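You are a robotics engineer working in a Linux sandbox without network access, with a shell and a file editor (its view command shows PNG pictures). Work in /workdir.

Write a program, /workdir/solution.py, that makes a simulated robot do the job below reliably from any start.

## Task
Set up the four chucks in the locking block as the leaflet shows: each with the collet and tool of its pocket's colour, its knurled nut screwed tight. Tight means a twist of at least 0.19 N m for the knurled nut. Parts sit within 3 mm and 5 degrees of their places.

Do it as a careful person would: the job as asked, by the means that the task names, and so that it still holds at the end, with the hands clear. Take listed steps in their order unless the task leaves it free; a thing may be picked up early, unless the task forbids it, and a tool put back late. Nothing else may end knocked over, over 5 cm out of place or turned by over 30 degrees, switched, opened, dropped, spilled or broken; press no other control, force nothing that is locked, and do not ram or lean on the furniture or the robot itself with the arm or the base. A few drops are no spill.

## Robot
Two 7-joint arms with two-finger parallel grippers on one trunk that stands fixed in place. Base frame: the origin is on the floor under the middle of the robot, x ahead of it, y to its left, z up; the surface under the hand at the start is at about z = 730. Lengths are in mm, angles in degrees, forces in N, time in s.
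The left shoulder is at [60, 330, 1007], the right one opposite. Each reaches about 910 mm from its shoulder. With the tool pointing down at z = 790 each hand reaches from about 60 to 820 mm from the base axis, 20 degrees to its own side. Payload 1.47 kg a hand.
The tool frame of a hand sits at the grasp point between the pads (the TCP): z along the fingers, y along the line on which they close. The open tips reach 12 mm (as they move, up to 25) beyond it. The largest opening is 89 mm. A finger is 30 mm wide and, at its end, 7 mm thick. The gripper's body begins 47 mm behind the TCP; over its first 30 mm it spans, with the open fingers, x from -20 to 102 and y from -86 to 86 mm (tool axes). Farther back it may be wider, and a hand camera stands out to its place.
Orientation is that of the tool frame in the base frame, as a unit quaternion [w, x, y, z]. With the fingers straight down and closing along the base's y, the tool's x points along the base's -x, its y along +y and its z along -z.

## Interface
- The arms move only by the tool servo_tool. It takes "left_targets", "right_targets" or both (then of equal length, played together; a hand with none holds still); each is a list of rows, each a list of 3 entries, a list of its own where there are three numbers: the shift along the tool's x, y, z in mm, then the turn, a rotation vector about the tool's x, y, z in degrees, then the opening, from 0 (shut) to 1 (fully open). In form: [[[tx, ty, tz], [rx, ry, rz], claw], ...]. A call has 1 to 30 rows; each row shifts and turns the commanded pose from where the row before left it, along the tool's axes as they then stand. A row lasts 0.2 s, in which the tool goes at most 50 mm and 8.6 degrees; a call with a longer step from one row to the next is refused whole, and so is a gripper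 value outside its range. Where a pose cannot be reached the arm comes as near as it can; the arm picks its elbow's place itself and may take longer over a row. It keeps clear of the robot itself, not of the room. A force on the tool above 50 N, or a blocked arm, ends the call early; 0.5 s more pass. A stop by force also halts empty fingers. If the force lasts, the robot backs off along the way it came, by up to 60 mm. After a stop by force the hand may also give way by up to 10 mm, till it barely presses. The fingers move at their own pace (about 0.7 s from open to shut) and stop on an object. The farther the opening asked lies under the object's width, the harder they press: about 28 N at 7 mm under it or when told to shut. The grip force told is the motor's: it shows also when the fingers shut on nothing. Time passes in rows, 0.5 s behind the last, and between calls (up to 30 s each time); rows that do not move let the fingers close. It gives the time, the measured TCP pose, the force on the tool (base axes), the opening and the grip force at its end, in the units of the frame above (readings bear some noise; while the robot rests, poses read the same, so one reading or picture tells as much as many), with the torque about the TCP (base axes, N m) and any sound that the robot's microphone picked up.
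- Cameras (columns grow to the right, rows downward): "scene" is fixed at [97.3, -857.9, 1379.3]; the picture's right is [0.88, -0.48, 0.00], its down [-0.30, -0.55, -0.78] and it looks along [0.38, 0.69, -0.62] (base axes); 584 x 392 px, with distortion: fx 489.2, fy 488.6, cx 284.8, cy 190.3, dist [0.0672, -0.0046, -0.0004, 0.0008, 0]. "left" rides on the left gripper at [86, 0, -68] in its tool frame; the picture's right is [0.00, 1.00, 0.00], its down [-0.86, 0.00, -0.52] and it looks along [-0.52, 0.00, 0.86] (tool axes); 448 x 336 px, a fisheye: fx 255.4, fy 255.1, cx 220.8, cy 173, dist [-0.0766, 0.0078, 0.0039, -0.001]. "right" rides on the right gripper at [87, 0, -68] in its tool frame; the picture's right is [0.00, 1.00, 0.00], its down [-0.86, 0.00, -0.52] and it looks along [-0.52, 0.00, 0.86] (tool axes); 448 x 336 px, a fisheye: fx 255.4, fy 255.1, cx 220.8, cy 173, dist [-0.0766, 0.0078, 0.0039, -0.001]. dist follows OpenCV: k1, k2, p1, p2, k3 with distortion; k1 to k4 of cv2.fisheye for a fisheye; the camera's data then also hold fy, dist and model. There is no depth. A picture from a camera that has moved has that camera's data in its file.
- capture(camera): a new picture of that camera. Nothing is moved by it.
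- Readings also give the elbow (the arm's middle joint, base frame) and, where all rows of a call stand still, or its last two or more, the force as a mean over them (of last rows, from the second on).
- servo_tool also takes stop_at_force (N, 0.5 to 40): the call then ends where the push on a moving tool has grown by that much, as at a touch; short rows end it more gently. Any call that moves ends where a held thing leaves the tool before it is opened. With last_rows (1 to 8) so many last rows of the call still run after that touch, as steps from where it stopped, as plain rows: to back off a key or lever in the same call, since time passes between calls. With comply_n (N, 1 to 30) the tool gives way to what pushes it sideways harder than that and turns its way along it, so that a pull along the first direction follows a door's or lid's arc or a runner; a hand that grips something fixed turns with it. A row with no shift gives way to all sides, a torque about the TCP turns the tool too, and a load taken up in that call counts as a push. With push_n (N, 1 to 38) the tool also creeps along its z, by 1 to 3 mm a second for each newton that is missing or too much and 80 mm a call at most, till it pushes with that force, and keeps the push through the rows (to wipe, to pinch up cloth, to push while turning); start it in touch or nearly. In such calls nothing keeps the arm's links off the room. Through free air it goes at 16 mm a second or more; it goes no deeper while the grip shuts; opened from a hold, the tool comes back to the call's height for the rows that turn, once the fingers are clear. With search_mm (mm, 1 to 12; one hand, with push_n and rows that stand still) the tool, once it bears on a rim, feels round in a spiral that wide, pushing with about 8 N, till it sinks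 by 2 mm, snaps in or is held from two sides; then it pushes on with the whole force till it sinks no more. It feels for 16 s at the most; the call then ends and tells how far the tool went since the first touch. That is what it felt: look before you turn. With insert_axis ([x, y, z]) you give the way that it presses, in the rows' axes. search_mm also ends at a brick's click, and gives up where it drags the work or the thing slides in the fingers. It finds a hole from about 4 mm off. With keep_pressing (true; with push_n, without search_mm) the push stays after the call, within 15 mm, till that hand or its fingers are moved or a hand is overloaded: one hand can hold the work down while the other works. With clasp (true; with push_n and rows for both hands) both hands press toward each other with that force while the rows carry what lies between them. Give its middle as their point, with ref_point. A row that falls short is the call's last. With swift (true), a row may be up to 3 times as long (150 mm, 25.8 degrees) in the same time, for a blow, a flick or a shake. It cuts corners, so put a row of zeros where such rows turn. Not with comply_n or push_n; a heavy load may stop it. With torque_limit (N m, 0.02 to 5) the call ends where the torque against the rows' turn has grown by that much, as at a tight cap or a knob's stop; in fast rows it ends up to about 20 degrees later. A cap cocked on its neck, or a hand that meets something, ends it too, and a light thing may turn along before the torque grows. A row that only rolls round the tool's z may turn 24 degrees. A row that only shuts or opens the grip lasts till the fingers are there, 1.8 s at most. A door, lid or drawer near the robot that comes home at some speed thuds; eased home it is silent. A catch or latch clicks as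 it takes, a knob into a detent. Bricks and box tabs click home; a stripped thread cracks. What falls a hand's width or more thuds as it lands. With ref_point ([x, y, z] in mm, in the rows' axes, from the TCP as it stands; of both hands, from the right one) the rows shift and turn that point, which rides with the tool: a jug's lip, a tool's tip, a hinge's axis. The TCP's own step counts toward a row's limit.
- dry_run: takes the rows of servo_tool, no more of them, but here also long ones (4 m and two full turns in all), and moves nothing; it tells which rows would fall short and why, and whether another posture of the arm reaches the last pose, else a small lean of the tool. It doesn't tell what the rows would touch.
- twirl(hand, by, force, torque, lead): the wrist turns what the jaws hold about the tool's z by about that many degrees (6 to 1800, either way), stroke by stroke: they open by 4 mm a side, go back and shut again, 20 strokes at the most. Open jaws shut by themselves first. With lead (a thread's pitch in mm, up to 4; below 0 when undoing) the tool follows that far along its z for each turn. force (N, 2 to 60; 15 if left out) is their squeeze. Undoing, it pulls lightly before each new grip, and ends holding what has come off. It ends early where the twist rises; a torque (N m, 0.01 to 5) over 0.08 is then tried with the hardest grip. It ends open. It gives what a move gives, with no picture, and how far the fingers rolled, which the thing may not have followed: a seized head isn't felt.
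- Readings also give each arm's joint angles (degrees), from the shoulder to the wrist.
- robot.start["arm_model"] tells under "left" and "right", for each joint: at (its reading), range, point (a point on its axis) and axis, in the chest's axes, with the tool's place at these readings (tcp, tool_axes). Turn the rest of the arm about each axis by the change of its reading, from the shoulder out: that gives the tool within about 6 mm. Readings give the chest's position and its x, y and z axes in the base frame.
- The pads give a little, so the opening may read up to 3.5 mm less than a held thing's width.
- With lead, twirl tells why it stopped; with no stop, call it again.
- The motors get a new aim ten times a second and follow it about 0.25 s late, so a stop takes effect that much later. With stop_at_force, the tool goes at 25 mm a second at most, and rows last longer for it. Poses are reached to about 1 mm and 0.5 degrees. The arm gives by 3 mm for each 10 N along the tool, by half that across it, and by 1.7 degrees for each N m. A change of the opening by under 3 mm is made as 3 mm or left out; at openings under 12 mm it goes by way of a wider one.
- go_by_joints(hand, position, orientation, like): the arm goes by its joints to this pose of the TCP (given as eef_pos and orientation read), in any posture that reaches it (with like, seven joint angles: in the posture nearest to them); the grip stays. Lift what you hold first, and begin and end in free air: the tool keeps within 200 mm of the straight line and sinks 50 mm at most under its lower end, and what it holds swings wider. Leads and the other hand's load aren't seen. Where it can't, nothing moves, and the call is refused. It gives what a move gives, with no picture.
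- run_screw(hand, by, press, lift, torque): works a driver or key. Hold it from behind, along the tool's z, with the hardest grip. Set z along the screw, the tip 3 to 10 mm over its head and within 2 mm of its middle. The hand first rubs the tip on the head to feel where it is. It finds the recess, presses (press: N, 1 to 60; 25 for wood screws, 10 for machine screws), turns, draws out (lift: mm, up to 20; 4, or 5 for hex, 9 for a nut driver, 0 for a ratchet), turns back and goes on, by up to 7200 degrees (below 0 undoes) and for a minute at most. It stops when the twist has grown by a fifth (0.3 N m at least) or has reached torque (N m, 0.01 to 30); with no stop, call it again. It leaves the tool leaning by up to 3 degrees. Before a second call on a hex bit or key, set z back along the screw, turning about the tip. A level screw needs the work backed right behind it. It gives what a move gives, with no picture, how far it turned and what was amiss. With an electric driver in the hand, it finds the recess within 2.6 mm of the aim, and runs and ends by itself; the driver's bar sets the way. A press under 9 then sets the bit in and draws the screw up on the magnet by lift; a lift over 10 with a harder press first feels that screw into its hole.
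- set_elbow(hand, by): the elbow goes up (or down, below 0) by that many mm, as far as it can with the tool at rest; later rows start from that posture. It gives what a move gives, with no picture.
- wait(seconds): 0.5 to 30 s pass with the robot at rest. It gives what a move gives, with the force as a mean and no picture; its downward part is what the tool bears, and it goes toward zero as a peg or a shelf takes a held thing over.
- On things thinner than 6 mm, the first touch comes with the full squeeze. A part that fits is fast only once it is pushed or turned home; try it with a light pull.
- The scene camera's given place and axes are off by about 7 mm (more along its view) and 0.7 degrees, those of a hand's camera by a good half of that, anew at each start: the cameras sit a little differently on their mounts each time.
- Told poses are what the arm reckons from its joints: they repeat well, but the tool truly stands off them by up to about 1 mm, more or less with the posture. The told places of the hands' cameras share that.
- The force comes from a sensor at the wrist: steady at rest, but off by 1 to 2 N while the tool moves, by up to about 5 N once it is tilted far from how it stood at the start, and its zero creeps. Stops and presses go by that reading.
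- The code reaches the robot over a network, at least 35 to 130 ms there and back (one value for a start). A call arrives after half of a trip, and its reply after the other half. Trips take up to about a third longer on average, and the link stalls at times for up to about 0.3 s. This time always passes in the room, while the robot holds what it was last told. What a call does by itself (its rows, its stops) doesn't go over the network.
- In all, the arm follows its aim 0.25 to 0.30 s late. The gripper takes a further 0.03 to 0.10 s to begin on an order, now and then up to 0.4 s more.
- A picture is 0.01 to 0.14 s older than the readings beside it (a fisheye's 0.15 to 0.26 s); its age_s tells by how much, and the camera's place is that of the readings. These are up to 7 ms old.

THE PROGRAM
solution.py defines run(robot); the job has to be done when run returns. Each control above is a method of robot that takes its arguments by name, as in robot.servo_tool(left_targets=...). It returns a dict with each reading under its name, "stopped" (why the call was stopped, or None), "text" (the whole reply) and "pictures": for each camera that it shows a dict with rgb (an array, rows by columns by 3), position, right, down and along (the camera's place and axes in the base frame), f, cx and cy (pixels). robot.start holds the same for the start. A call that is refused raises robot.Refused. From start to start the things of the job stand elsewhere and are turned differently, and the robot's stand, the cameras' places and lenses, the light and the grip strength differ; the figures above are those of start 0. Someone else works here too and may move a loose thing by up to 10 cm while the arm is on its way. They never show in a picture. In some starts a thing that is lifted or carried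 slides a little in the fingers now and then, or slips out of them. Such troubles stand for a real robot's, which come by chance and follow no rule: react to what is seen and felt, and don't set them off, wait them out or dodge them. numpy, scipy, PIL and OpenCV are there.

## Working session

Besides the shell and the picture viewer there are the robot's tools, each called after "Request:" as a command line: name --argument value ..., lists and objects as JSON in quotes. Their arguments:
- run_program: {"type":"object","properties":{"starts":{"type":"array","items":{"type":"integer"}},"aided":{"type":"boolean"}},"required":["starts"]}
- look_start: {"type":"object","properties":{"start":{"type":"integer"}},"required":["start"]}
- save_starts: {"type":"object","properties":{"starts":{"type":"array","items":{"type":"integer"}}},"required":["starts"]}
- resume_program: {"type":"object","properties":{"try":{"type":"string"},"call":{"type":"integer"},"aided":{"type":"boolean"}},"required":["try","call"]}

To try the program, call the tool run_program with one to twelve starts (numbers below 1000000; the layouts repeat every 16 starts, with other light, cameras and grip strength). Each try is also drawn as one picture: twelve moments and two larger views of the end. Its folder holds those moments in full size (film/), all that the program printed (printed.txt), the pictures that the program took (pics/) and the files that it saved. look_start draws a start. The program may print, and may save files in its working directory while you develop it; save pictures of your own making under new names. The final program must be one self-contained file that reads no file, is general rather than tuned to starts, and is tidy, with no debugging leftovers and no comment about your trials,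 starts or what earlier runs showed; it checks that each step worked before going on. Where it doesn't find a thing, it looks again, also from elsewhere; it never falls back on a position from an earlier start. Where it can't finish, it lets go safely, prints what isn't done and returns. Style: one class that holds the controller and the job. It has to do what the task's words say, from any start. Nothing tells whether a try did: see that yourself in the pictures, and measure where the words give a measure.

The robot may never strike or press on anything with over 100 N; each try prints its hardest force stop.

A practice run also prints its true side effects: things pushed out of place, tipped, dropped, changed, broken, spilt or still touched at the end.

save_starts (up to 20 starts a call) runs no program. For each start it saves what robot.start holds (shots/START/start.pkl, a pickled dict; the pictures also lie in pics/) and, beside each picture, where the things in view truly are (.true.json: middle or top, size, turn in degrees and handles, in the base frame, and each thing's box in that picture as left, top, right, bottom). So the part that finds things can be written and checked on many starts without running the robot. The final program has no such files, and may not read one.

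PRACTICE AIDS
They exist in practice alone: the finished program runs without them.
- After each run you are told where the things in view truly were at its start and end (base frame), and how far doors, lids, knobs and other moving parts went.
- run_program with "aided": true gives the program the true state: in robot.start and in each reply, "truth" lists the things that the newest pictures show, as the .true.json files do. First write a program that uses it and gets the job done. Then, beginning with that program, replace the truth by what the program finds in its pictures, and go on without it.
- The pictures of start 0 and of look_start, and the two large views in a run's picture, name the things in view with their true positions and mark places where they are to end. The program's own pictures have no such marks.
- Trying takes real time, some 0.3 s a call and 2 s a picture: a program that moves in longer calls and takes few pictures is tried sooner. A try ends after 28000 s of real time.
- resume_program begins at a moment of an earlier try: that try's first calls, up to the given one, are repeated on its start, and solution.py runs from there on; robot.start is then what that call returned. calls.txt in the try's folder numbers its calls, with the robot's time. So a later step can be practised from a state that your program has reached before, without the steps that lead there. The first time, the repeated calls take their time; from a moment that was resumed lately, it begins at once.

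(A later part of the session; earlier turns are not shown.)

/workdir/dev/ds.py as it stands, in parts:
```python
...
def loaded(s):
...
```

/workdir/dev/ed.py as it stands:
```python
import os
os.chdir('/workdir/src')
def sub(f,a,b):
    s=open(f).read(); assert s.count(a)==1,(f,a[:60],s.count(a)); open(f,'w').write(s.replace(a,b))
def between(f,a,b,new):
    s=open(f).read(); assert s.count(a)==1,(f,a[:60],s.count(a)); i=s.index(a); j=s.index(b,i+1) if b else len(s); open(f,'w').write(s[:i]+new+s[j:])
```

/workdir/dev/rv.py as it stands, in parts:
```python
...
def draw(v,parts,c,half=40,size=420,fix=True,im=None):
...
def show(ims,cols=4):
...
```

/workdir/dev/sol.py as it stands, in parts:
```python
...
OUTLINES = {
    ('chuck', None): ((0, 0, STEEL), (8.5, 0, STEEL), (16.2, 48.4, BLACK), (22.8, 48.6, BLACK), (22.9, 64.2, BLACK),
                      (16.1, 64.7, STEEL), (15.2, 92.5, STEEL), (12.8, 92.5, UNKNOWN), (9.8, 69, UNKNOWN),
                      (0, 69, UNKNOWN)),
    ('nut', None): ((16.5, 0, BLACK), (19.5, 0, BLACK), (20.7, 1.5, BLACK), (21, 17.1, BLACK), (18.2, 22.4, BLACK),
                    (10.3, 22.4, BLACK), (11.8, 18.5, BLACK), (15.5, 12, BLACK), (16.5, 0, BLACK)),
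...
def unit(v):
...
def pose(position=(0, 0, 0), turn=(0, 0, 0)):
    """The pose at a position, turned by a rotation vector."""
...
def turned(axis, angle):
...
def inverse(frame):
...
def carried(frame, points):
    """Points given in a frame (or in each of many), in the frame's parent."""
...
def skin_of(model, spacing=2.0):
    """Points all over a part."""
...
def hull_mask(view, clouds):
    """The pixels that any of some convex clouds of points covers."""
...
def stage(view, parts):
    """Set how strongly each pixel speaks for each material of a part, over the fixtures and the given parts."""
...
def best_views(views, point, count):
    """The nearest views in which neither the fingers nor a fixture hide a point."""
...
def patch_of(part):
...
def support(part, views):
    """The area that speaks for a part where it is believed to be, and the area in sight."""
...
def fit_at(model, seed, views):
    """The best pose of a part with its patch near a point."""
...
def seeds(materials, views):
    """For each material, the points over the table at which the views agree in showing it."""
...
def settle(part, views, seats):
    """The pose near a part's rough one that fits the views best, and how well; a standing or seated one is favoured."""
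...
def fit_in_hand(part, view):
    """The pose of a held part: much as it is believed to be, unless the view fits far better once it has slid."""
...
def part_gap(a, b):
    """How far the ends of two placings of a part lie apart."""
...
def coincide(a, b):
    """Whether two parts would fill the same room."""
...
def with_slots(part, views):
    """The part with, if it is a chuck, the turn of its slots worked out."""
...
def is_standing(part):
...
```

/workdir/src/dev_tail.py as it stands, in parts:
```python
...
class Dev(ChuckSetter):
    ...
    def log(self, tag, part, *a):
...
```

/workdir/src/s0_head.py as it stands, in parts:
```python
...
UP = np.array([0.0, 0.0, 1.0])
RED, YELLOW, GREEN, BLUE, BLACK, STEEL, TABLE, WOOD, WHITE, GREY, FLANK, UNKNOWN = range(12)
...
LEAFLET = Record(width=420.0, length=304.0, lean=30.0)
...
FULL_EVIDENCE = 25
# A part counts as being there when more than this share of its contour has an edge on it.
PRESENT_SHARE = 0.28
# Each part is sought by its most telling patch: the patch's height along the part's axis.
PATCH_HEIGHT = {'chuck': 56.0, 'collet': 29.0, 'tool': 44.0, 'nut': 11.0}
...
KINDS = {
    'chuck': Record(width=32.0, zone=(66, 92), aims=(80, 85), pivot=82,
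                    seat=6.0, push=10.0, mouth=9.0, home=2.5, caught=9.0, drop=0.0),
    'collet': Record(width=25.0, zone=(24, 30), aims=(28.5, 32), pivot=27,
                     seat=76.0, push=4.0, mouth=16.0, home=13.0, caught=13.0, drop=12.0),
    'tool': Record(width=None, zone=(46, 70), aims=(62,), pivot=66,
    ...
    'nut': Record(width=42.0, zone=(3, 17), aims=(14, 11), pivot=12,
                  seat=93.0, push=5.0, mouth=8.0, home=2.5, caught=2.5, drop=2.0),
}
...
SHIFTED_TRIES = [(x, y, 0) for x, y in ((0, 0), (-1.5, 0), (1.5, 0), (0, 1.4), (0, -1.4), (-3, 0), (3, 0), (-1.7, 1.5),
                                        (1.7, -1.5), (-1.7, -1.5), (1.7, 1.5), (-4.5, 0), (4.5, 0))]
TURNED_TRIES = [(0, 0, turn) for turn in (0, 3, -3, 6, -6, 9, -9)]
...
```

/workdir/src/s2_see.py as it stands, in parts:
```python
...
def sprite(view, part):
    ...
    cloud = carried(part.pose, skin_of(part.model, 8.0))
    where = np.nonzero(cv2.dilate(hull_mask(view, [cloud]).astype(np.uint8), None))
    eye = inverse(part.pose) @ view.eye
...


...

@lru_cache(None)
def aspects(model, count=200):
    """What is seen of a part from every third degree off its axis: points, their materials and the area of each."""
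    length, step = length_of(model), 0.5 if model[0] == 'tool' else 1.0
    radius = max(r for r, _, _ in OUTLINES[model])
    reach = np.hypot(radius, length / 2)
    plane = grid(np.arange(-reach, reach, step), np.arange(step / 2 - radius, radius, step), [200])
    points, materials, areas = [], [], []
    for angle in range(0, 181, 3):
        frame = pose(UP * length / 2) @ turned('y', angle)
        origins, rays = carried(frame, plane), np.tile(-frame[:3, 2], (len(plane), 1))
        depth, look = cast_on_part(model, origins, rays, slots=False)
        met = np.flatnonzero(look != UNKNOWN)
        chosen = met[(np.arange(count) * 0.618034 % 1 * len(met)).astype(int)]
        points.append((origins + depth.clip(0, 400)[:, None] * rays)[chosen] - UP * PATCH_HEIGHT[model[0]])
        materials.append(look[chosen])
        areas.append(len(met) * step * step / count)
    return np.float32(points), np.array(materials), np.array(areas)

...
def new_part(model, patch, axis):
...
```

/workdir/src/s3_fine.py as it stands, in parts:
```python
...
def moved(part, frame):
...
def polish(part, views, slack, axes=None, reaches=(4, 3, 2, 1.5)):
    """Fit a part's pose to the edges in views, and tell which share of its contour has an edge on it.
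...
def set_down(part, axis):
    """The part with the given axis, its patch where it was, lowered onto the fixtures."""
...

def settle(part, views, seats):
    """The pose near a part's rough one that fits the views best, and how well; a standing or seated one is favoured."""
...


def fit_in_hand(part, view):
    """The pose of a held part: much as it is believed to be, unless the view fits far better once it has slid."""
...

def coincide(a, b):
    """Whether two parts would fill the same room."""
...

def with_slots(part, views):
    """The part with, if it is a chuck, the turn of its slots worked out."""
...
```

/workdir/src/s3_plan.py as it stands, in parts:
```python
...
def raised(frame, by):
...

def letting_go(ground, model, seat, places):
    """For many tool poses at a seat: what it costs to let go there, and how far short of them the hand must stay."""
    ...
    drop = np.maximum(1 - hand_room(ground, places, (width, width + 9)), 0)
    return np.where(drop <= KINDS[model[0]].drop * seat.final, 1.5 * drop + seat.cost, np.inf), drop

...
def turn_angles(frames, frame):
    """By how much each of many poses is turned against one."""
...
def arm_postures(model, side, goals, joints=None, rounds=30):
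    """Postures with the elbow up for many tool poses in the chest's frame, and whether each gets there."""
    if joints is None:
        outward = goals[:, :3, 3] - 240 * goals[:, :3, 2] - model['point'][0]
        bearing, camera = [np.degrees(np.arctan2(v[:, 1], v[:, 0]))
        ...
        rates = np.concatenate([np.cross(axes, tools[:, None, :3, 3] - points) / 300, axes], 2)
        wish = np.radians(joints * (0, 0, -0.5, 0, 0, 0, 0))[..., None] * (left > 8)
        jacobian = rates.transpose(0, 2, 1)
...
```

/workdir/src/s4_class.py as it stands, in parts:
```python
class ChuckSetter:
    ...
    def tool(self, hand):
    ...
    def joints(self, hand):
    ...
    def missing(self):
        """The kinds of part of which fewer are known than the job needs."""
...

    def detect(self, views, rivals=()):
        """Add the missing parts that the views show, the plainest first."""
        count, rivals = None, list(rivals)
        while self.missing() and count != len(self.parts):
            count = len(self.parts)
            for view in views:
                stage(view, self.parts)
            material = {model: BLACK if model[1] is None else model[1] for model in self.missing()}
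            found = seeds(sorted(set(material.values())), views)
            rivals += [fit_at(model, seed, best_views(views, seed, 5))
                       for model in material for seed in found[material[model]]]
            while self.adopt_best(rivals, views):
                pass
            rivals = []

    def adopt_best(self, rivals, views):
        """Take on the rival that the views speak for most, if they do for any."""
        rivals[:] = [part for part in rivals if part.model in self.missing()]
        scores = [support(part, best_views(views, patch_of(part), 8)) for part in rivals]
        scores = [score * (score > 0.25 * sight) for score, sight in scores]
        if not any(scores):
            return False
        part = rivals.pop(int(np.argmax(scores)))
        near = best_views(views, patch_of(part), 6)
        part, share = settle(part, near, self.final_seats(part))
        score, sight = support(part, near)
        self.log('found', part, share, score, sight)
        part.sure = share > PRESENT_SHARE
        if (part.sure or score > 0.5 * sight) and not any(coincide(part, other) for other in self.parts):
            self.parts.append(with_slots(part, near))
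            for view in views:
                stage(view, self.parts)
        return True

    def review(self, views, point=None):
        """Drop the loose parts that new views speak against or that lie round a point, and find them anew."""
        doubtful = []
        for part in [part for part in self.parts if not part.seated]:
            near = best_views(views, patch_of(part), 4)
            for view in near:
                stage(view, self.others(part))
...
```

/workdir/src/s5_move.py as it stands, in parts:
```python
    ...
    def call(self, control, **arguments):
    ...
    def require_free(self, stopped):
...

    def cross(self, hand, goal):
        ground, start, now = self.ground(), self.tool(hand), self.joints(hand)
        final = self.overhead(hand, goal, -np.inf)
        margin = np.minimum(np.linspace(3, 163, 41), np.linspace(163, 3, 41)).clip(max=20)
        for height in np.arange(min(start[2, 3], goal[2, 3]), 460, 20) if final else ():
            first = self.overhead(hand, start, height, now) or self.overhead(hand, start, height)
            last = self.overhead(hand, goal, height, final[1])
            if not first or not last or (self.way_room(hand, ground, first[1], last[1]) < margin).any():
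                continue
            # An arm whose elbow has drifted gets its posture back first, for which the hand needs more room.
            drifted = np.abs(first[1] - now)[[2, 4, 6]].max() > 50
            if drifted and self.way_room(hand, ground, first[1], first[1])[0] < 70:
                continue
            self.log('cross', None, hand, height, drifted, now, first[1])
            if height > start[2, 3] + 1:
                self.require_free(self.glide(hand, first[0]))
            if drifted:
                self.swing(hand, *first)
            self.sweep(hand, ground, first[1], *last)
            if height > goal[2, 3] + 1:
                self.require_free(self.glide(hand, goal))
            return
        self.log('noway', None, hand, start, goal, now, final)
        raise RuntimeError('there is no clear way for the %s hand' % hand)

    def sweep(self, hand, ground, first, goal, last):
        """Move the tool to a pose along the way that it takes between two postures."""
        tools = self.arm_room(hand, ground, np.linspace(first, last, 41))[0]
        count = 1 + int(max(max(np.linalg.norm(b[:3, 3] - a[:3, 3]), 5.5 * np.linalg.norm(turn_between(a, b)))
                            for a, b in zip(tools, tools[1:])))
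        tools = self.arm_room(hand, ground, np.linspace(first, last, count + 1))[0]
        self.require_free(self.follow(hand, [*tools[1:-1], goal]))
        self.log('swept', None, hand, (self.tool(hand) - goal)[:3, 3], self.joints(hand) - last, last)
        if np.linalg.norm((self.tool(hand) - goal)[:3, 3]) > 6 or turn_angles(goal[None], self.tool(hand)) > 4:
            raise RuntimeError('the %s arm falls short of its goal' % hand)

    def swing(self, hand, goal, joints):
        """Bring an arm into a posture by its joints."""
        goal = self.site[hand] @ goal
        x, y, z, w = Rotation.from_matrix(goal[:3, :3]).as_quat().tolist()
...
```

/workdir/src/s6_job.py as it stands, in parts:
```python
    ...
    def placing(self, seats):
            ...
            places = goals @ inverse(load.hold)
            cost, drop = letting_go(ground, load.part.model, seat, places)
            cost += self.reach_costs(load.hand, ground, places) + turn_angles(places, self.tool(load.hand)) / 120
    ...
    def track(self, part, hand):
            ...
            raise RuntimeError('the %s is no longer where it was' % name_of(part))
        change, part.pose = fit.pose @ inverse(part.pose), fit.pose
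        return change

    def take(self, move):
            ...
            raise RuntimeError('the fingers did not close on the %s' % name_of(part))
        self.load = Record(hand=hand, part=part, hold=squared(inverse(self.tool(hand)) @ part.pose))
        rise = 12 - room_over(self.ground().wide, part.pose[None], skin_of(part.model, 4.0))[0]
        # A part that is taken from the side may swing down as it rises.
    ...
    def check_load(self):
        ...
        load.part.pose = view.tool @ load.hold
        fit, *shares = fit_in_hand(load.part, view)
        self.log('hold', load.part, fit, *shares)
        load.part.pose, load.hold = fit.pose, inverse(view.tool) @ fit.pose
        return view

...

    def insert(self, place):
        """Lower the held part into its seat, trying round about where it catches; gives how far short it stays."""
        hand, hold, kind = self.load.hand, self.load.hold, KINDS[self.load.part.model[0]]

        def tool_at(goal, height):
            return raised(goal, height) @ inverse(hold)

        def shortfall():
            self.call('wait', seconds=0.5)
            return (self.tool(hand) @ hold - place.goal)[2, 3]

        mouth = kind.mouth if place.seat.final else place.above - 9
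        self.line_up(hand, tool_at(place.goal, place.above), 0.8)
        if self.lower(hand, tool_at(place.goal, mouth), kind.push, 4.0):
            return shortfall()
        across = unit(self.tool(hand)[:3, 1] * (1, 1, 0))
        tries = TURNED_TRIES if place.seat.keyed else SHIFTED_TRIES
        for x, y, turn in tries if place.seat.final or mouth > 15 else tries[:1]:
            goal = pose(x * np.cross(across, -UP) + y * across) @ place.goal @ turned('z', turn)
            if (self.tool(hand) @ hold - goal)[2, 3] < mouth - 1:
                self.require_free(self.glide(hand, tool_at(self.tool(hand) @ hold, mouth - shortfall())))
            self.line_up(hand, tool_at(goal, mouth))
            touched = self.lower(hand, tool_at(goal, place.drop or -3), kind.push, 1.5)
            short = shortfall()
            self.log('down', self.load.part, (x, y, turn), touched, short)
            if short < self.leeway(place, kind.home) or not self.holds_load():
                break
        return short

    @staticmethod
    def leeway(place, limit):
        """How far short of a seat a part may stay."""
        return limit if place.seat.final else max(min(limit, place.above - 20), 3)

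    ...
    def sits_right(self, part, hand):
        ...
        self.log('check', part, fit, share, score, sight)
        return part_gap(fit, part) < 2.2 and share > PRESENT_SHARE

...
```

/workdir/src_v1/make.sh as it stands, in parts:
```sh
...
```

```bash
cd /workdir/dev; python - <<'E'
from ed import *
between('s4_class.py',"    def detect","    def review",'''    def detect(self, views, rivals=()):
        """Add the missing parts that the views show: the plainest first, those whose edges don't fit last."""
        count, rivals, unsure = None, list(rivals), []
        while self.missing() and count != len(self.parts):
            count = len(self.parts)
            for view in views:
                stage(view, self.parts)
            material = {model: BLACK if model[1] is None else model[1] for model in self.missing()}
            found = seeds(sorted(set(material.values())), views)
            rivals += [fit_at(model, seed, best_views(views, seed, 5))
                       for model in material for seed in found[material[model]] if self.could_be_at(seed)]
            while rivals:
                rivals, scores = self.ranked(rivals, views)
                if rivals:
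                    near = best_views(views, patch_of(rivals[0]), 6)
                    part, share = settle(rivals[0], near, self.final_seats(rivals[0]))
                    score, sight = support(part, near)
                    self.log('found', part, share, score, sight)
                    part.sure, rivals = share > SURE_SHARE, rivals[1:]
                    if part.sure:
                        self.adopt(part, views)
                    elif score > 0.5 * sight:
                        unsure.append((share, part))
        for _, part in sorted(unsure, key=lambda pair: -pair[0]):
            self.adopt(part, views)

    def could_be_at(self, point):
        """Whether a point lies before or beside the leaflet, whose pictures show parts too."""
        behind, across, _ = carried(inverse(self.leaflet), point)
        return behind < -8 or abs(across) > LEAFLET.width / 2 + 30

    def ranked(self, rivals, views):
        """Those of some guesses at missing parts that the views' colours speak for, the strongest first."""
        rivals = [part for part in rivals if part.model in self.missing()]
        supports = [support(part, best_views(views, patch_of(part), 8)) for part in rivals]
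        return [rivals[k] for k in np.argsort([-score for score, _ in supports]) if supports[k][0] > 0.25 * supports[k][1]]

    def adopt(self, part, views):
        if part.model in self.missing() and self.could_be_at(patch_of(part)):
            if not any(coincide(part, other) for other in self.parts):
                self.parts.append(with_slots(part, best_views(views, patch_of(part), 6)))
                for view in views:
                    stage(view, self.parts)

''')
sub('s4_class.py','''            while rivals:
                rivals, scores = self.ranked(rivals, views)
                if rivals:
                    near = best_views(views, patch_of(rivals[0]), 6)
                    part, share = settle(rivals[0], near, self.final_seats(rivals[0]))
                    score, sight = support(part, near)
                    self.log('found', part, share, score, sight)
                    part.sure, rivals = share > SURE_SHARE, rivals[1:]
                    if part.sure:
                        self.adopt(part, views)
                    elif score > 0.5 * sight:
                        unsure.append((share, part))
''','''            while rivals := self.ranked(rivals, views):
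                guess = rivals.pop(0)
                near = best_views(views, patch_of(guess), 6)
                part, share = settle(guess, near, self.final_seats(guess))
                score, sight = support(part, near)
                self.log('found', part, share, score, sight)
                part.sure = share > SURE_SHARE
                if part.sure:
                    self.adopt(part, views)
                elif score > 0.5 * sight:
                    unsure.append((share, part))
''')
sub('s0_head.py',"# A part counts as being there when more than this share of its contour has an edge on it.\nPRESENT_SHARE = 0.28\n","# The shares of a part's contour that must have an edge on them for it to be still there, and to be newly found.\nPRESENT_SHARE, SURE_SHARE = 0.28, 0.36\n")
# travel
between('s5_move.py','    def cross','    def swing','''    def cross(self, hand, goal):
        ground, start, now = self.ground(), self.tool(hand), self.joints(hand)
        final = self.overhead(hand, goal, -np.inf)
        margin = np.minimum(np.linspace(3, 163, 41), np.linspace(163, 3, 41)).clip(max=20)
        for height in np.arange(min(start[2, 3], goal[2, 3]), 460, 20) if final else ():
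            first = self.overhead(hand, start, height, now) if height > start[2, 3] else (start, now)
            last = self.overhead(hand, goal, height, final[1])
            if first and last and (self.way_room(hand, ground, first[1], last[1]) > margin).all():
                if first[0] is not start:
                    self.require_free(self.glide(hand, first[0]))
                self.sweep(hand, ground, *last)
                if height > goal[2, 3]:
                    self.require_free(self.glide(hand, goal))
                return
        self.log('noway', None, hand, start, goal, now, final)
        raise RuntimeError('there is no clear way for the %s hand' % hand)

    def sweep(self, hand, ground, goal, joints):
        """Bring an arm to a pose and posture by its joints, in legs so short that the robot makes no detour."""
        way = np.linspace(self.joints(hand), joints, 41)
        tools = self.arm_room(hand, ground, way)[0]
        places = tools[:, :3, 3]
        bulge = np.linalg.norm(places - np.linspace(places[0], places[-1], 41), axis=1).max()
        if bulge > 110 or places[:, 2].min() < places[[0, -1], 2].min() - 30:
            self.sweep(hand, ground, tools[20], way[20])
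            self.sweep(hand, ground, goal, joints)
            return
        try:
            self.swing(hand, goal, joints)
        except self.robot.Refused:
            self.log('refused', None, hand, way[0], joints)
            self.require_free(self.follow(hand, [*tools[1:-1], goal]))
        self.log('swept', None, hand, (self.tool(hand) - goal)[:3, 3], self.joints(hand) - joints, joints)
        if np.linalg.norm((self.tool(hand) - goal)[:3, 3]) > 8 or turn_angles(goal[None], self.tool(hand)) > 4:
            raise RuntimeError('the %s arm falls short of its goal' % hand)

''')
sub('s5_move.py',"        \"\"\"Bring an arm into a posture by its joints.\"\"\"\n","")
sub('s3_plan.py',"    if joints is None:\n        outward","    tidy = joints is None\n    if tidy:\n        outward")
sub('s3_plan.py',"* (left > 8)","* (tidy and left > 8)")
# placing slack
sub('s3_plan.py',"def letting_go(ground, model, seat, places):","def letting_go(ground, model, seat, places, slack=0.0):")
sub('s3_plan.py',"KINDS[model[0]].drop * seat.final,","KINDS[model[0]].drop * seat.final + slack,")
sub('s6_job.py',"letting_go(ground, load.part.model, seat, places)","letting_go(ground, load.part.model, seat, places, slack=3.0)")
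sub('s0_head.py',"caught=2.5, drop=2.0","caught=2.5, drop=0.5")
sub('s6_job.py',"        return limit if place.seat.final else max(min(limit, place.above - 20), 3)","        return max(limit if place.seat.final else min(limit, place.above - 20), place.drop + 2)")
sub('s6_job.py',"part_gap(fit, part) < 2.2 and share","part_gap(fit, part) < 3.2 and share")
sub('s6_job.py',"        fit, *shares = fit_in_hand(load.part, view)\n","        fit, *shares = fit_in_hand(load.part, view)\n        if load.aslant or part_gap(fit, load.part) > 3:\n            fit = with_slots(fit, [view])\n")
sub('s6_job.py',"part.pose))\n        rise = 12","part.pose),\n                           aslant=not is_standing(part))\n        rise = 12")
between('s6_job.py',"    def insert","    @staticmethod\n    def leeway",'''    def insert(self, place):
        """Lower the held part into its seat, trying round about where it catches; gives how far short it stays."""
        load = self.load
        hand, kind = load.hand, KINDS[load.part.model[0]]

        def tool_at(goal, height):
            return raised(goal, height) @ inverse(load.hold)

        def shortfall():
            return (self.tool(hand) @ load.hold - place.goal)[2, 3]

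        mouth = kind.mouth if place.seat.final else place.above - 9
        self.line_up(hand, tool_at(place.goal, place.above), 0.8)
        if self.lower(hand, tool_at(place.goal, mouth), kind.push, 4.0):
            return shortfall()
        across = unit(self.tool(hand)[:3, 1] * (1, 1, 0))
        tries = TURNED_TRIES if place.seat.keyed else SHIFTED_TRIES
        for x, y, turn in tries if place.seat.final or mouth > 15 else tries[:1]:
            goal = pose(x * np.cross(across, -UP) + y * across) @ place.goal @ turned('z', turn)
            if shortfall() < mouth - 1:
                self.require_free(self.glide(hand, raised(self.tool(hand), mouth - shortfall())))
            self.line_up(hand, tool_at(goal, mouth))
            touched = self.lower(hand, tool_at(goal, place.drop or -3), kind.push, 1.5)
            self.call('wait', seconds=0.5)
            self.log('down', load.part, (x, y, turn), touched, shortfall())
            if shortfall() > self.leeway(place, kind.home) and not (x or y or turn):
                self.check_load()
            if shortfall() < self.leeway(place, kind.home) or not self.holds_load():
                break
        return shortfall()

''')
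E
cd /workdir/src; ./make.sh dev; cd ../dev; export OMP_NUM_THREADS=1; cat > w2.py <<'E'
from ds import *
from rv import draw,show
ims=[]
for s,c in ((10,(-4,397,11)),(10,(40,-305,44)),(3,(21,182,50)),(11,(-25,415,25))):
    J,V=loaded(s); c=np.array(c,float)
    for v in best_views(V,c,4): ims.append(draw(v,[p for p in J.parts if np.linalg.norm(patch_of(p)-c)<70],c,half=70,size=300,fix=False))
show(ims)
E
python w2.py
```

```text
(no output)
```

View /workdir/dev/t.png

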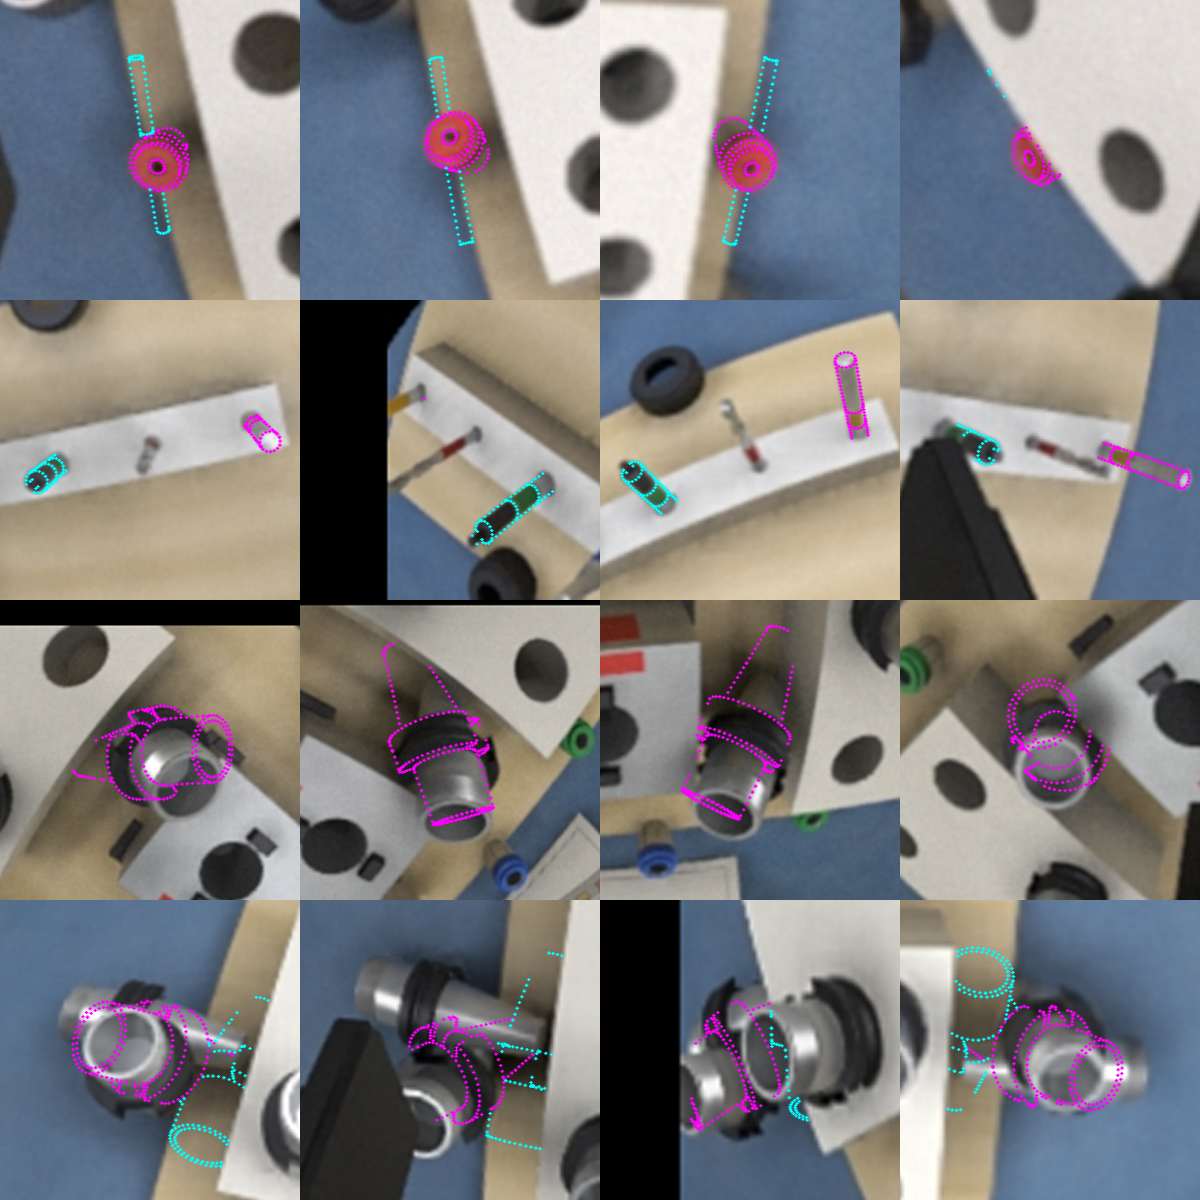

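```bash
cd /workdir/dev; python - <<'E'
from ed import *
between('s3_fine.py',"def coincide","def with_slots",'''@lru_cache(None)
def core_of(model):
    """A map by height and radius of what lies well inside a part's material."""
    section = np.zeros((101, 31), np.uint8)
    cv2.fillPoly(section, [np.rint(np.array(OUTLINES[model])[:, :2] + (0, 2)).astype(np.int32)], 1)
    return cv2.erode(section, None, iterations=2)


def coincide(a, b):
    """Whether two parts would fill the same room."""
    for first, second in ((a, b), (b, a)):
        x, y, z = carried(inverse(second.pose) @ first.pose, skin_of(first.model, 4.0)).T
        if core_of(second.model)[(z + 2.5).astype(int).clip(0, 100), (np.hypot(x, y) + 0.5).astype(int).clip(0, 30)].sum() > 5:
            return True
    return a.model == b.model and np.linalg.norm(patch_of(a) - patch_of(b)) < 15


''')
between('s3_fine.py',"def settle","def fit_in_hand",'''def settle(part, views, seats, hops=0):
    """The pose near a part's rough one that fits the views best, and how well; a standing or seated one is favoured.

    While the fit is poor, up to so many random hops from the best pose so far are tried as well.
    """
    fits, random = [], np.random.default_rng(0)

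    def consider(start, slack=(4, 4, 4, 15, 15, 15), reaches=(4, 3, 2, 1.5), favour=1.0):
        fit, share = polish(start, views, slack, reaches=reaches)
        score, sight = support(fit, views)
        fits.append((share * favour * (1 + score / (sight + 1)), fit, share * favour))
        fits.sort(key=lambda entry: -entry[0])

    axes = [part.pose[:3, 2]]
    if part.model[0] == 'nut':
        axes += [-part.pose[:3, 2], -UP] + [carried(turned(a, t), UP) for a in 'xy' for t in (27, -27)]
    elif part.model[0] == 'chuck':
        axes += [-part.pose[:3, 2]]
    for axis in axes:
        consider(new_part(part.model, patch_of(part), axis))
    for rest in [set_down(part, UP)] + [moved(part, seat.pose) for seat in seats]:
        if np.linalg.norm(patch_of(rest) - patch_of(part)) < 10:
            consider(rest, (4, 4, 0.3, 0, 0, 0), favour=1.12)
    for k in range(hops):
        if fits[0][2] > 0.5:
            break
        base = fits[k % 2][1]
        axis = unit((base.pose[:3, 2] if k % 3 else UP) + 0.3 * random.normal(size=3))
        consider(new_part(part.model, patch_of(base) + 4 * random.normal(size=3), axis), reaches=(8, 5, 3, 1.5))
    return fits[0][1:]


''')
sub('s4_class.py',"settle(guess, near, self.final_seats(guess))","settle(guess, near, self.final_seats(guess), 30 if guess.model[1] is None else 8)")
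sub('s2_see.py',"cv2.dilate(hull_mask(view, [cloud])","cv2.dilate(hull_mask(view, [cloud])")
E
cd /workdir/src; ./make.sh dev; cd ../dev; export OMP_NUM_THREADS=1; (python t5.py 0 1 2 3 4 5 6 7 > o0.txt 2>&1 &); python t5.py 8 9 10 11 12 13 14 15 > o1.txt 2>&1; sleep 20; cat o0.txt o1.txt
```

```text
0 True [487.9 -69.7 742. ] [488.9 -69.3 742. ] [172.  48.] [ 0.7  4.3 11.7 25.5]
1 True [538.3 -71.1 742. ] [539.7 -69.7 742. ] [154.  48.] [ 0.4  4.  12.1 35.2]
2 True [487.4 -19.6 742. ] [488.3 -19.9 742. ] [184.  60.] [ 0.4  4.7 10.6 32.1]
   ('nut', None) [ -67. -317.   11.] [-2.7  0.1  0.4] tilt 0 0.0
   ('tool', 1) [  43. -355.   47.] [-2.6 -0.1  0.2] tilt 0 0.0
3 True [ 589.  -120.2  742. ] [ 589.  -119.8  742. ] [178.   0.] [ 0.3  2.5  7.8 26.4]
4 True [488.7  29.5 742. ] [489.5  29.5 742. ] [190. -36.] [ 0.4  3.6  9.9 33.9]
5 True [639.9  79.5 742. ] [638.7  80.1 742. ] [196.  48.] [ 0.4  3.5  7.7 30.2]
6 True [ 539.  -120.9  742. ] [ 539.8 -120.   742. ] [208.  36.] [ 0.5  4.   8.  33. ]
7 True [639.6  31.2 742. ] [638.9  31.  742. ] [190. -24.] [ 0.5  3.3  9.4 40.4]
8 True [488.8 -20.3 742. ] [488.5 -21.  742. ] [184. -36.] [ 0.6  3.9 12.5 28.4]
9 True [640.2 -70.6 742. ] [639.5 -69.7 742. ] [196.  48.] [ 0.4  3.9  9.1 34.5]
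10 True [ 540.5 -120.8  742. ] [ 538.8 -120.   742. ] [196.  12.] [ 0.3  3.7 10.4 31.5]
11 True [489.2  79.2 742. ] [489.8  79.6 742. ] [172.  60.] [ 0.3  3.   8.2 27.4]
12 True [540.4 -70.8 742. ] [539.2 -69.5 742. ] [184. -84.] [ 0.4  3.6 12.3 27.6]
13 True [589.1 -70.  742. ] [588.6 -69.9 742. ] [184.  60.] [ 0.3  3.4  8.6 30. ]
14 True [489.6  29.2 742. ] [488.8  30.3 742. ] [178.  36.] [ 0.4  4.   8.6 32.7]
15 True [ 638.7 -120.7  742. ] [ 639.5 -120.   742. ] [178.   0.] [ 0.4  3.4 12.6 37.3]
```

Request:
run_program --starts '[11,7,8,12]' --aided true

```text
start 11: the program ran to its end; ended at 1606 s after 864 calls; force stops 0; side effects: none; picture: runs/020_start11/film.png
truly, at the start (base frame, mm): collet chuck middle [439.0, 410.0, 791.0], turned -90.0 degrees; red collet middle [306.0, 93.0, 759.0], turned -174.0 degrees; twist drill middle [529.0, -225.0, 788.0], turned -90.0 degrees; collet chuck middle [478.0, 500.0, 754.0], turned -169.0 degrees; yellow collet middle [279.0, 210.0, 741.0], turned 73.0 degrees; reamer middle [529.0, -275.0, 789.0], turned -90.0 degrees; collet chuck middle [449.0, 491.0, 776.0], turned -76.0 degrees; green collet middle [381.0, 189.0, 759.0], turned 55.0 degrees; edge finder middle [529.0, -175.0, 781.0], turned -90.0 degrees; collet chuck middle [608.0, 361.0, 788.0], turned 67.0 degrees; blue collet middle [379.0, 72.0, 759.0], turned -109.0 degrees; spot drill middle [529.0, -125.0, 783.0], turned -90.0 degrees; knurled nut middle [602.0, -116.0, 753.0], turned 174.0 degrees; knurled nut middle [459.0, -182.0, 753.0], turned -48.0 degrees; knurled nut middle [352.0, -138.0, 753.0], turned -21.0 degrees; knurled nut middle [287.0, -287.0, 748.0], turned -167.0 degrees
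truly, at the end (base frame, mm): collet chuck middle [489.0, 117.0, 794.0], turned -88.0 degrees; red collet middle [490.0, 192.0, 835.0], turned -159.0 degrees; twist drill middle [490.0, 192.0, 864.0], turned -61.0 degrees; collet chuck middle [489.0, -33.0, 794.0], turned 92.0 degrees; yellow collet middle [489.0, 117.0, 835.0], turned -24.0 degrees; reamer middle [489.0, 117.0, 865.0], turned -60.0 degrees; collet chuck middle [489.0, 42.0, 794.0], turned -88.0 degrees; green collet middle [490.0, 42.0, 835.0], turned 55.0 degrees; edge finder middle [490.0, 42.0, 857.0], turned -74.0 degrees; collet chuck middle [489.0, 192.0, 794.0], turned 91.0 degrees; blue collet middle [489.0, -33.0, 835.0], turned -111.0 degrees; spot drill middle [490.0, -32.0, 859.0], turned -91.0 degrees; knurled nut middle [489.0, 192.0, 841.0], turned 172.0 degrees; knurled nut middle [489.0, -33.0, 841.0], turned -44.0 degrees; knurled nut middle [489.0, 42.0, 841.0], turned -20.0 degrees; knurled nut middle [489.0, 117.0, 841.0], turned -47.0 degrees
   #281 STOP servo_tool: stopped in row 4 (left hand): the held thing left the tool; the commanded pose is now the measured one
Trouble: a move ended early: stopped in row 4 (left hand): the held thing left the tool; the commanded pose is now the measured one
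Trouble: the left arm falls short of its goal
Trouble: the left arm falls short of its goal
Trouble: the left arm falls short of its goal
   #826 STOP twirl: the twist at the wrist rose to the torque asked for
   #838 STOP twirl: the twist at the wrist rose to the torque asked for
   #850 STOP twirl: the twist at the wrist rose to the torque asked for
   #859 STOP twirl: the twist at the wrist rose to the torque asked for
All four chucks are set up and their nuts are tight.
real 1223 s

start 7: the program ran to its end; ended at 1365 s after 747 calls; force stops 0; side effects: none; picture: runs/020_start7/film.png
truly, at the start (base frame, mm): collet chuck middle [742.0, 327.0, 788.0], turned 10.0 degrees; red collet middle [427.0, 370.0, 741.0], turned 144.0 degrees; twist drill middle [679.0, -275.0, 788.0], turned -90.0 degrees; collet chuck middle [706.0, 426.0, 788.0], turned -142.0 degrees; yellow collet middle [531.0, 254.0, 759.0], turned 28.0 degrees; reamer middle [679.0, -325.0, 789.0], turned -90.0 degrees; collet chuck middle [589.0, 275.0, 791.0], turned -90.0 degrees; green collet middle [544.0, 441.0, 747.0], turned 115.0 degrees; edge finder middle [679.0, -225.0, 781.0], turned -90.0 degrees; collet chuck middle [747.0, 35.0, 788.0], turned -118.0 degrees; blue collet middle [556.0, -20.0, 759.0], turned 145.0 degrees; spot drill middle [679.0, -175.0, 783.0], turned -90.0 degrees; knurled nut middle [451.0, 32.0, 753.0], turned 55.0 degrees; knurled nut middle [492.0, -94.0, 753.0], turned 45.0 degrees; knurled nut middle [759.0, -310.0, 753.0], turned 161.0 degrees; knurled nut middle [579.0, -256.0, 753.0], turned -26.0 degrees
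truly, at the end (base frame, mm): collet chuck middle [639.0, -7.0, 794.0], turned -88.0 degrees; red collet middle [639.0, 143.0, 835.0], turned 10.0 degrees; twist drill middle [639.0, 143.0, 864.0], turned -63.0 degrees; collet chuck middle [639.0, 142.0, 794.0], turned -90.0 degrees; yellow collet middle [638.0, 67.0, 835.0], turned 7.0 degrees; reamer middle [638.0, 67.0, 865.0], turned -63.0 degrees; collet chuck middle [639.0, -82.0, 794.0], turned -88.0 degrees; green collet middle [639.0, -7.0, 835.0], turned 84.0 degrees; edge finder middle [640.0, -7.0, 857.0], turned -75.0 degrees; collet chuck middle [639.0, 68.0, 794.0], turned -90.0 degrees; blue collet middle [639.0, -82.0, 835.0], turned 40.0 degrees; spot drill middle [639.0, -82.0, 859.0], turned -90.0 degrees; knurled nut middle [639.0, 68.0, 841.0], turned 53.0 degrees; knurled nut middle [639.0, -7.0, 841.0], turned 46.0 degrees; knurled nut middle [639.0, 142.0, 841.0], turned -150.0 degrees; knurled nut middle [639.0, -82.0, 841.0], turned -27.0 degrees
   #689 STOP twirl: the twist at the wrist rose to the torque asked for
   #702 STOP twirl: the twist at the wrist rose to the torque asked for
   #719 STOP twirl: the twist at the wrist rose to the torque asked for
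   #742 STOP twirl: the twist at the wrist rose to the torque asked for
All four chucks are set up and their nuts are tight.
real 1088 s

start 8: the program ran to its end; ended at 2272 s after 1418 calls; force stops 0; side effects: none; picture: runs/020_start8/film.png
truly, at the start (base frame, mm): collet chuck middle [469.0, 376.0, 788.0], turned 78.0 degrees; red collet middle [602.0, 90.0, 759.0], turned 72.0 degrees; twist drill middle [529.0, -325.0, 788.0], turned -90.0 degrees; collet chuck middle [414.0, 144.0, 763.0], turned 150.0 degrees; yellow collet middle [562.0, -32.0, 759.0], turned 25.0 degrees; reamer middle [529.0, -375.0, 789.0], turned -90.0 degrees; collet chuck middle [404.0, 28.0, 788.0], turned -107.0 degrees; green collet middle [371.0, 348.0, 759.0], turned -169.0 degrees; edge finder middle [529.0, -275.0, 781.0], turned -90.0 degrees; collet chuck middle [667.0, 467.0, 751.0], turned 120.0 degrees; blue collet middle [387.0, 255.0, 759.0], turned 153.0 degrees; spot drill middle [529.0, -225.0, 783.0], turned -90.0 degrees; knurled nut middle [337.0, -127.0, 753.0], turned 11.0 degrees; knurled nut middle [345.0, -238.0, 753.0], turned 63.0 degrees; knurled nut middle [467.0, -259.0, 753.0], turned 115.0 degrees; knurled nut middle [338.0, -407.0, 753.0], turned -162.0 degrees
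truly, at the end (base frame, mm): collet chuck middle [490.0, 92.0, 794.0], turned 89.0 degrees; red collet middle [489.0, 93.0, 835.0], turned 72.0 degrees; twist drill middle [489.0, 93.0, 864.0], turned -48.0 degrees; collet chuck middle [490.0, -133.0, 794.0], turned 91.0 degrees; yellow collet middle [490.0, 17.0, 835.0], turned 40.0 degrees; reamer middle [490.0, 17.0, 865.0], turned -60.0 degrees; collet chuck middle [490.0, 18.0, 794.0], turned -88.0 degrees; green collet middle [490.0, -58.0, 835.0], turned 165.0 degrees; edge finder middle [490.0, -58.0, 857.0], turned -73.0 degrees; collet chuck middle [490.0, -57.0, 794.0], turned 92.0 degrees; blue collet middle [490.0, -133.0, 835.0], turned 105.0 degrees; spot drill middle [490.0, -133.0, 859.0], turned -91.0 degrees; knurled nut middle [490.0, -57.0, 841.0], turned 16.0 degrees; knurled nut middle [490.0, 92.0, 841.0], turned 90.0 degrees; knurled nut middle [490.0, -133.0, 841.0], turned 119.0 degrees; knurled nut middle [490.0, 18.0, 841.0], turned -116.0 degrees
   #1375 STOP twirl: the twist at the wrist rose to the torque asked for
   #1393 STOP twirl: the twist at the wrist rose to the torque asked for
   #1403 STOP twirl: the twist at the wrist rose to the torque asked for
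   #1414 STOP twirl: the twist at the wrist rose to the torque asked for
All four chucks are set up and their nuts are tight.
real 1707 s

start 12: the program ran to its end; ended at 1568 s after 878 calls; force stops 0; side effects: none; picture: runs/020_start12/film.png
truly, at the start (base frame, mm): collet chuck middle [459.0, 75.0, 788.0], turned -14.0 degrees; red collet middle [325.0, 160.0, 741.0], turned 103.0 degrees; twist drill middle [579.0, -375.0, 788.0], turned -90.0 degrees; collet chuck middle [333.0, 234.0, 776.0], turned -13.0 degrees; yellow collet middle [632.0, 310.0, 759.0], turned 60.0 degrees; reamer middle [579.0, -425.0, 789.0], turned -90.0 degrees; collet chuck middle [414.0, 299.0, 788.0], turned 61.0 degrees; green collet middle [392.0, 17.0, 759.0], turned 2.0 degrees; edge finder middle [579.0, -325.0, 781.0], turned -90.0 degrees; collet chuck middle [634.0, 90.0, 788.0], turned 120.0 degrees; blue collet middle [612.0, -11.0, 759.0], turned 38.0 degrees; spot drill middle [579.0, -275.0, 783.0], turned -90.0 degrees; knurled nut middle [337.0, -319.0, 749.0], turned -116.0 degrees; knurled nut middle [365.0, -116.0, 753.0], turned 153.0 degrees; knurled nut middle [553.0, -479.0, 750.0], turned 134.0 degrees; knurled nut middle [368.0, -210.0, 753.0], turned -133.0 degrees
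truly, at the end (base frame, mm): collet chuck middle [539.0, -182.0, 794.0], turned 91.0 degrees; red collet middle [538.0, 43.0, 835.0], turned -137.0 degrees; twist drill middle [539.0, 42.0, 864.0], turned -61.0 degrees; collet chuck middle [539.0, -107.0, 794.0], turned -89.0 degrees; yellow collet middle [632.0, 310.0, 759.0], turned 60.0 degrees; reamer middle [579.0, -425.0, 789.0], turned -90.0 degrees; collet chuck middle [539.0, 43.0, 794.0], turned -88.0 degrees; green collet middle [539.0, -107.0, 835.0], turned -1.0 degrees; edge finder middle [539.0, -107.0, 857.0], turned -74.0 degrees; collet chuck middle [605.0, 26.0, 763.0], turned 156.0 degrees; blue collet middle [539.0, -182.0, 835.0], turned 37.0 degrees; spot drill middle [539.0, -182.0, 859.0], turned -91.0 degrees; knurled nut middle [539.0, 43.0, 841.0], turned -87.0 degrees; knurled nut middle [539.0, -107.0, 841.0], turned 151.0 degrees; knurled nut middle [553.0, -479.0, 750.0], turned 134.0 degrees; knurled nut middle [539.0, -182.0, 841.0], turned -138.0 degrees
   #130 STOP go_by_joints: stopped (left hand): the held thing left the tool; the commanded pose is now the measured one
Trouble: a move ended early: stopped (left hand): the held thing left the tool; the commanded pose is now the measured one
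   #162 STOP go_by_joints: stopped (left hand): the held thing left the tool; the commanded pose is now the measured one
Trouble: a move ended early: stopped (left hand): the held thing left the tool; the commanded pose is now the measured one
Trouble: no hand can take the chuck
Trouble: no hand can take the chuck
Trouble: no hand can take the chuck
Trouble: no hand can take the chuck
Trouble: no hand can take the chuck
Trouble: no hand can take the chuck
Trouble: no hand can take the chuck
Trouble: no hand can take the chuck
Trouble: no hand can take the chuck
   #842 STOP twirl: the twist at the wrist rose to the torque asked for
   #862 STOP twirl: the twist at the wrist rose to the torque asked for
   #874 STOP twirl: the twist at the wrist rose to the torque asked for
Not done: the yellow pocket lacks its chuck, collet, tool, nut.
real 1143 s
```

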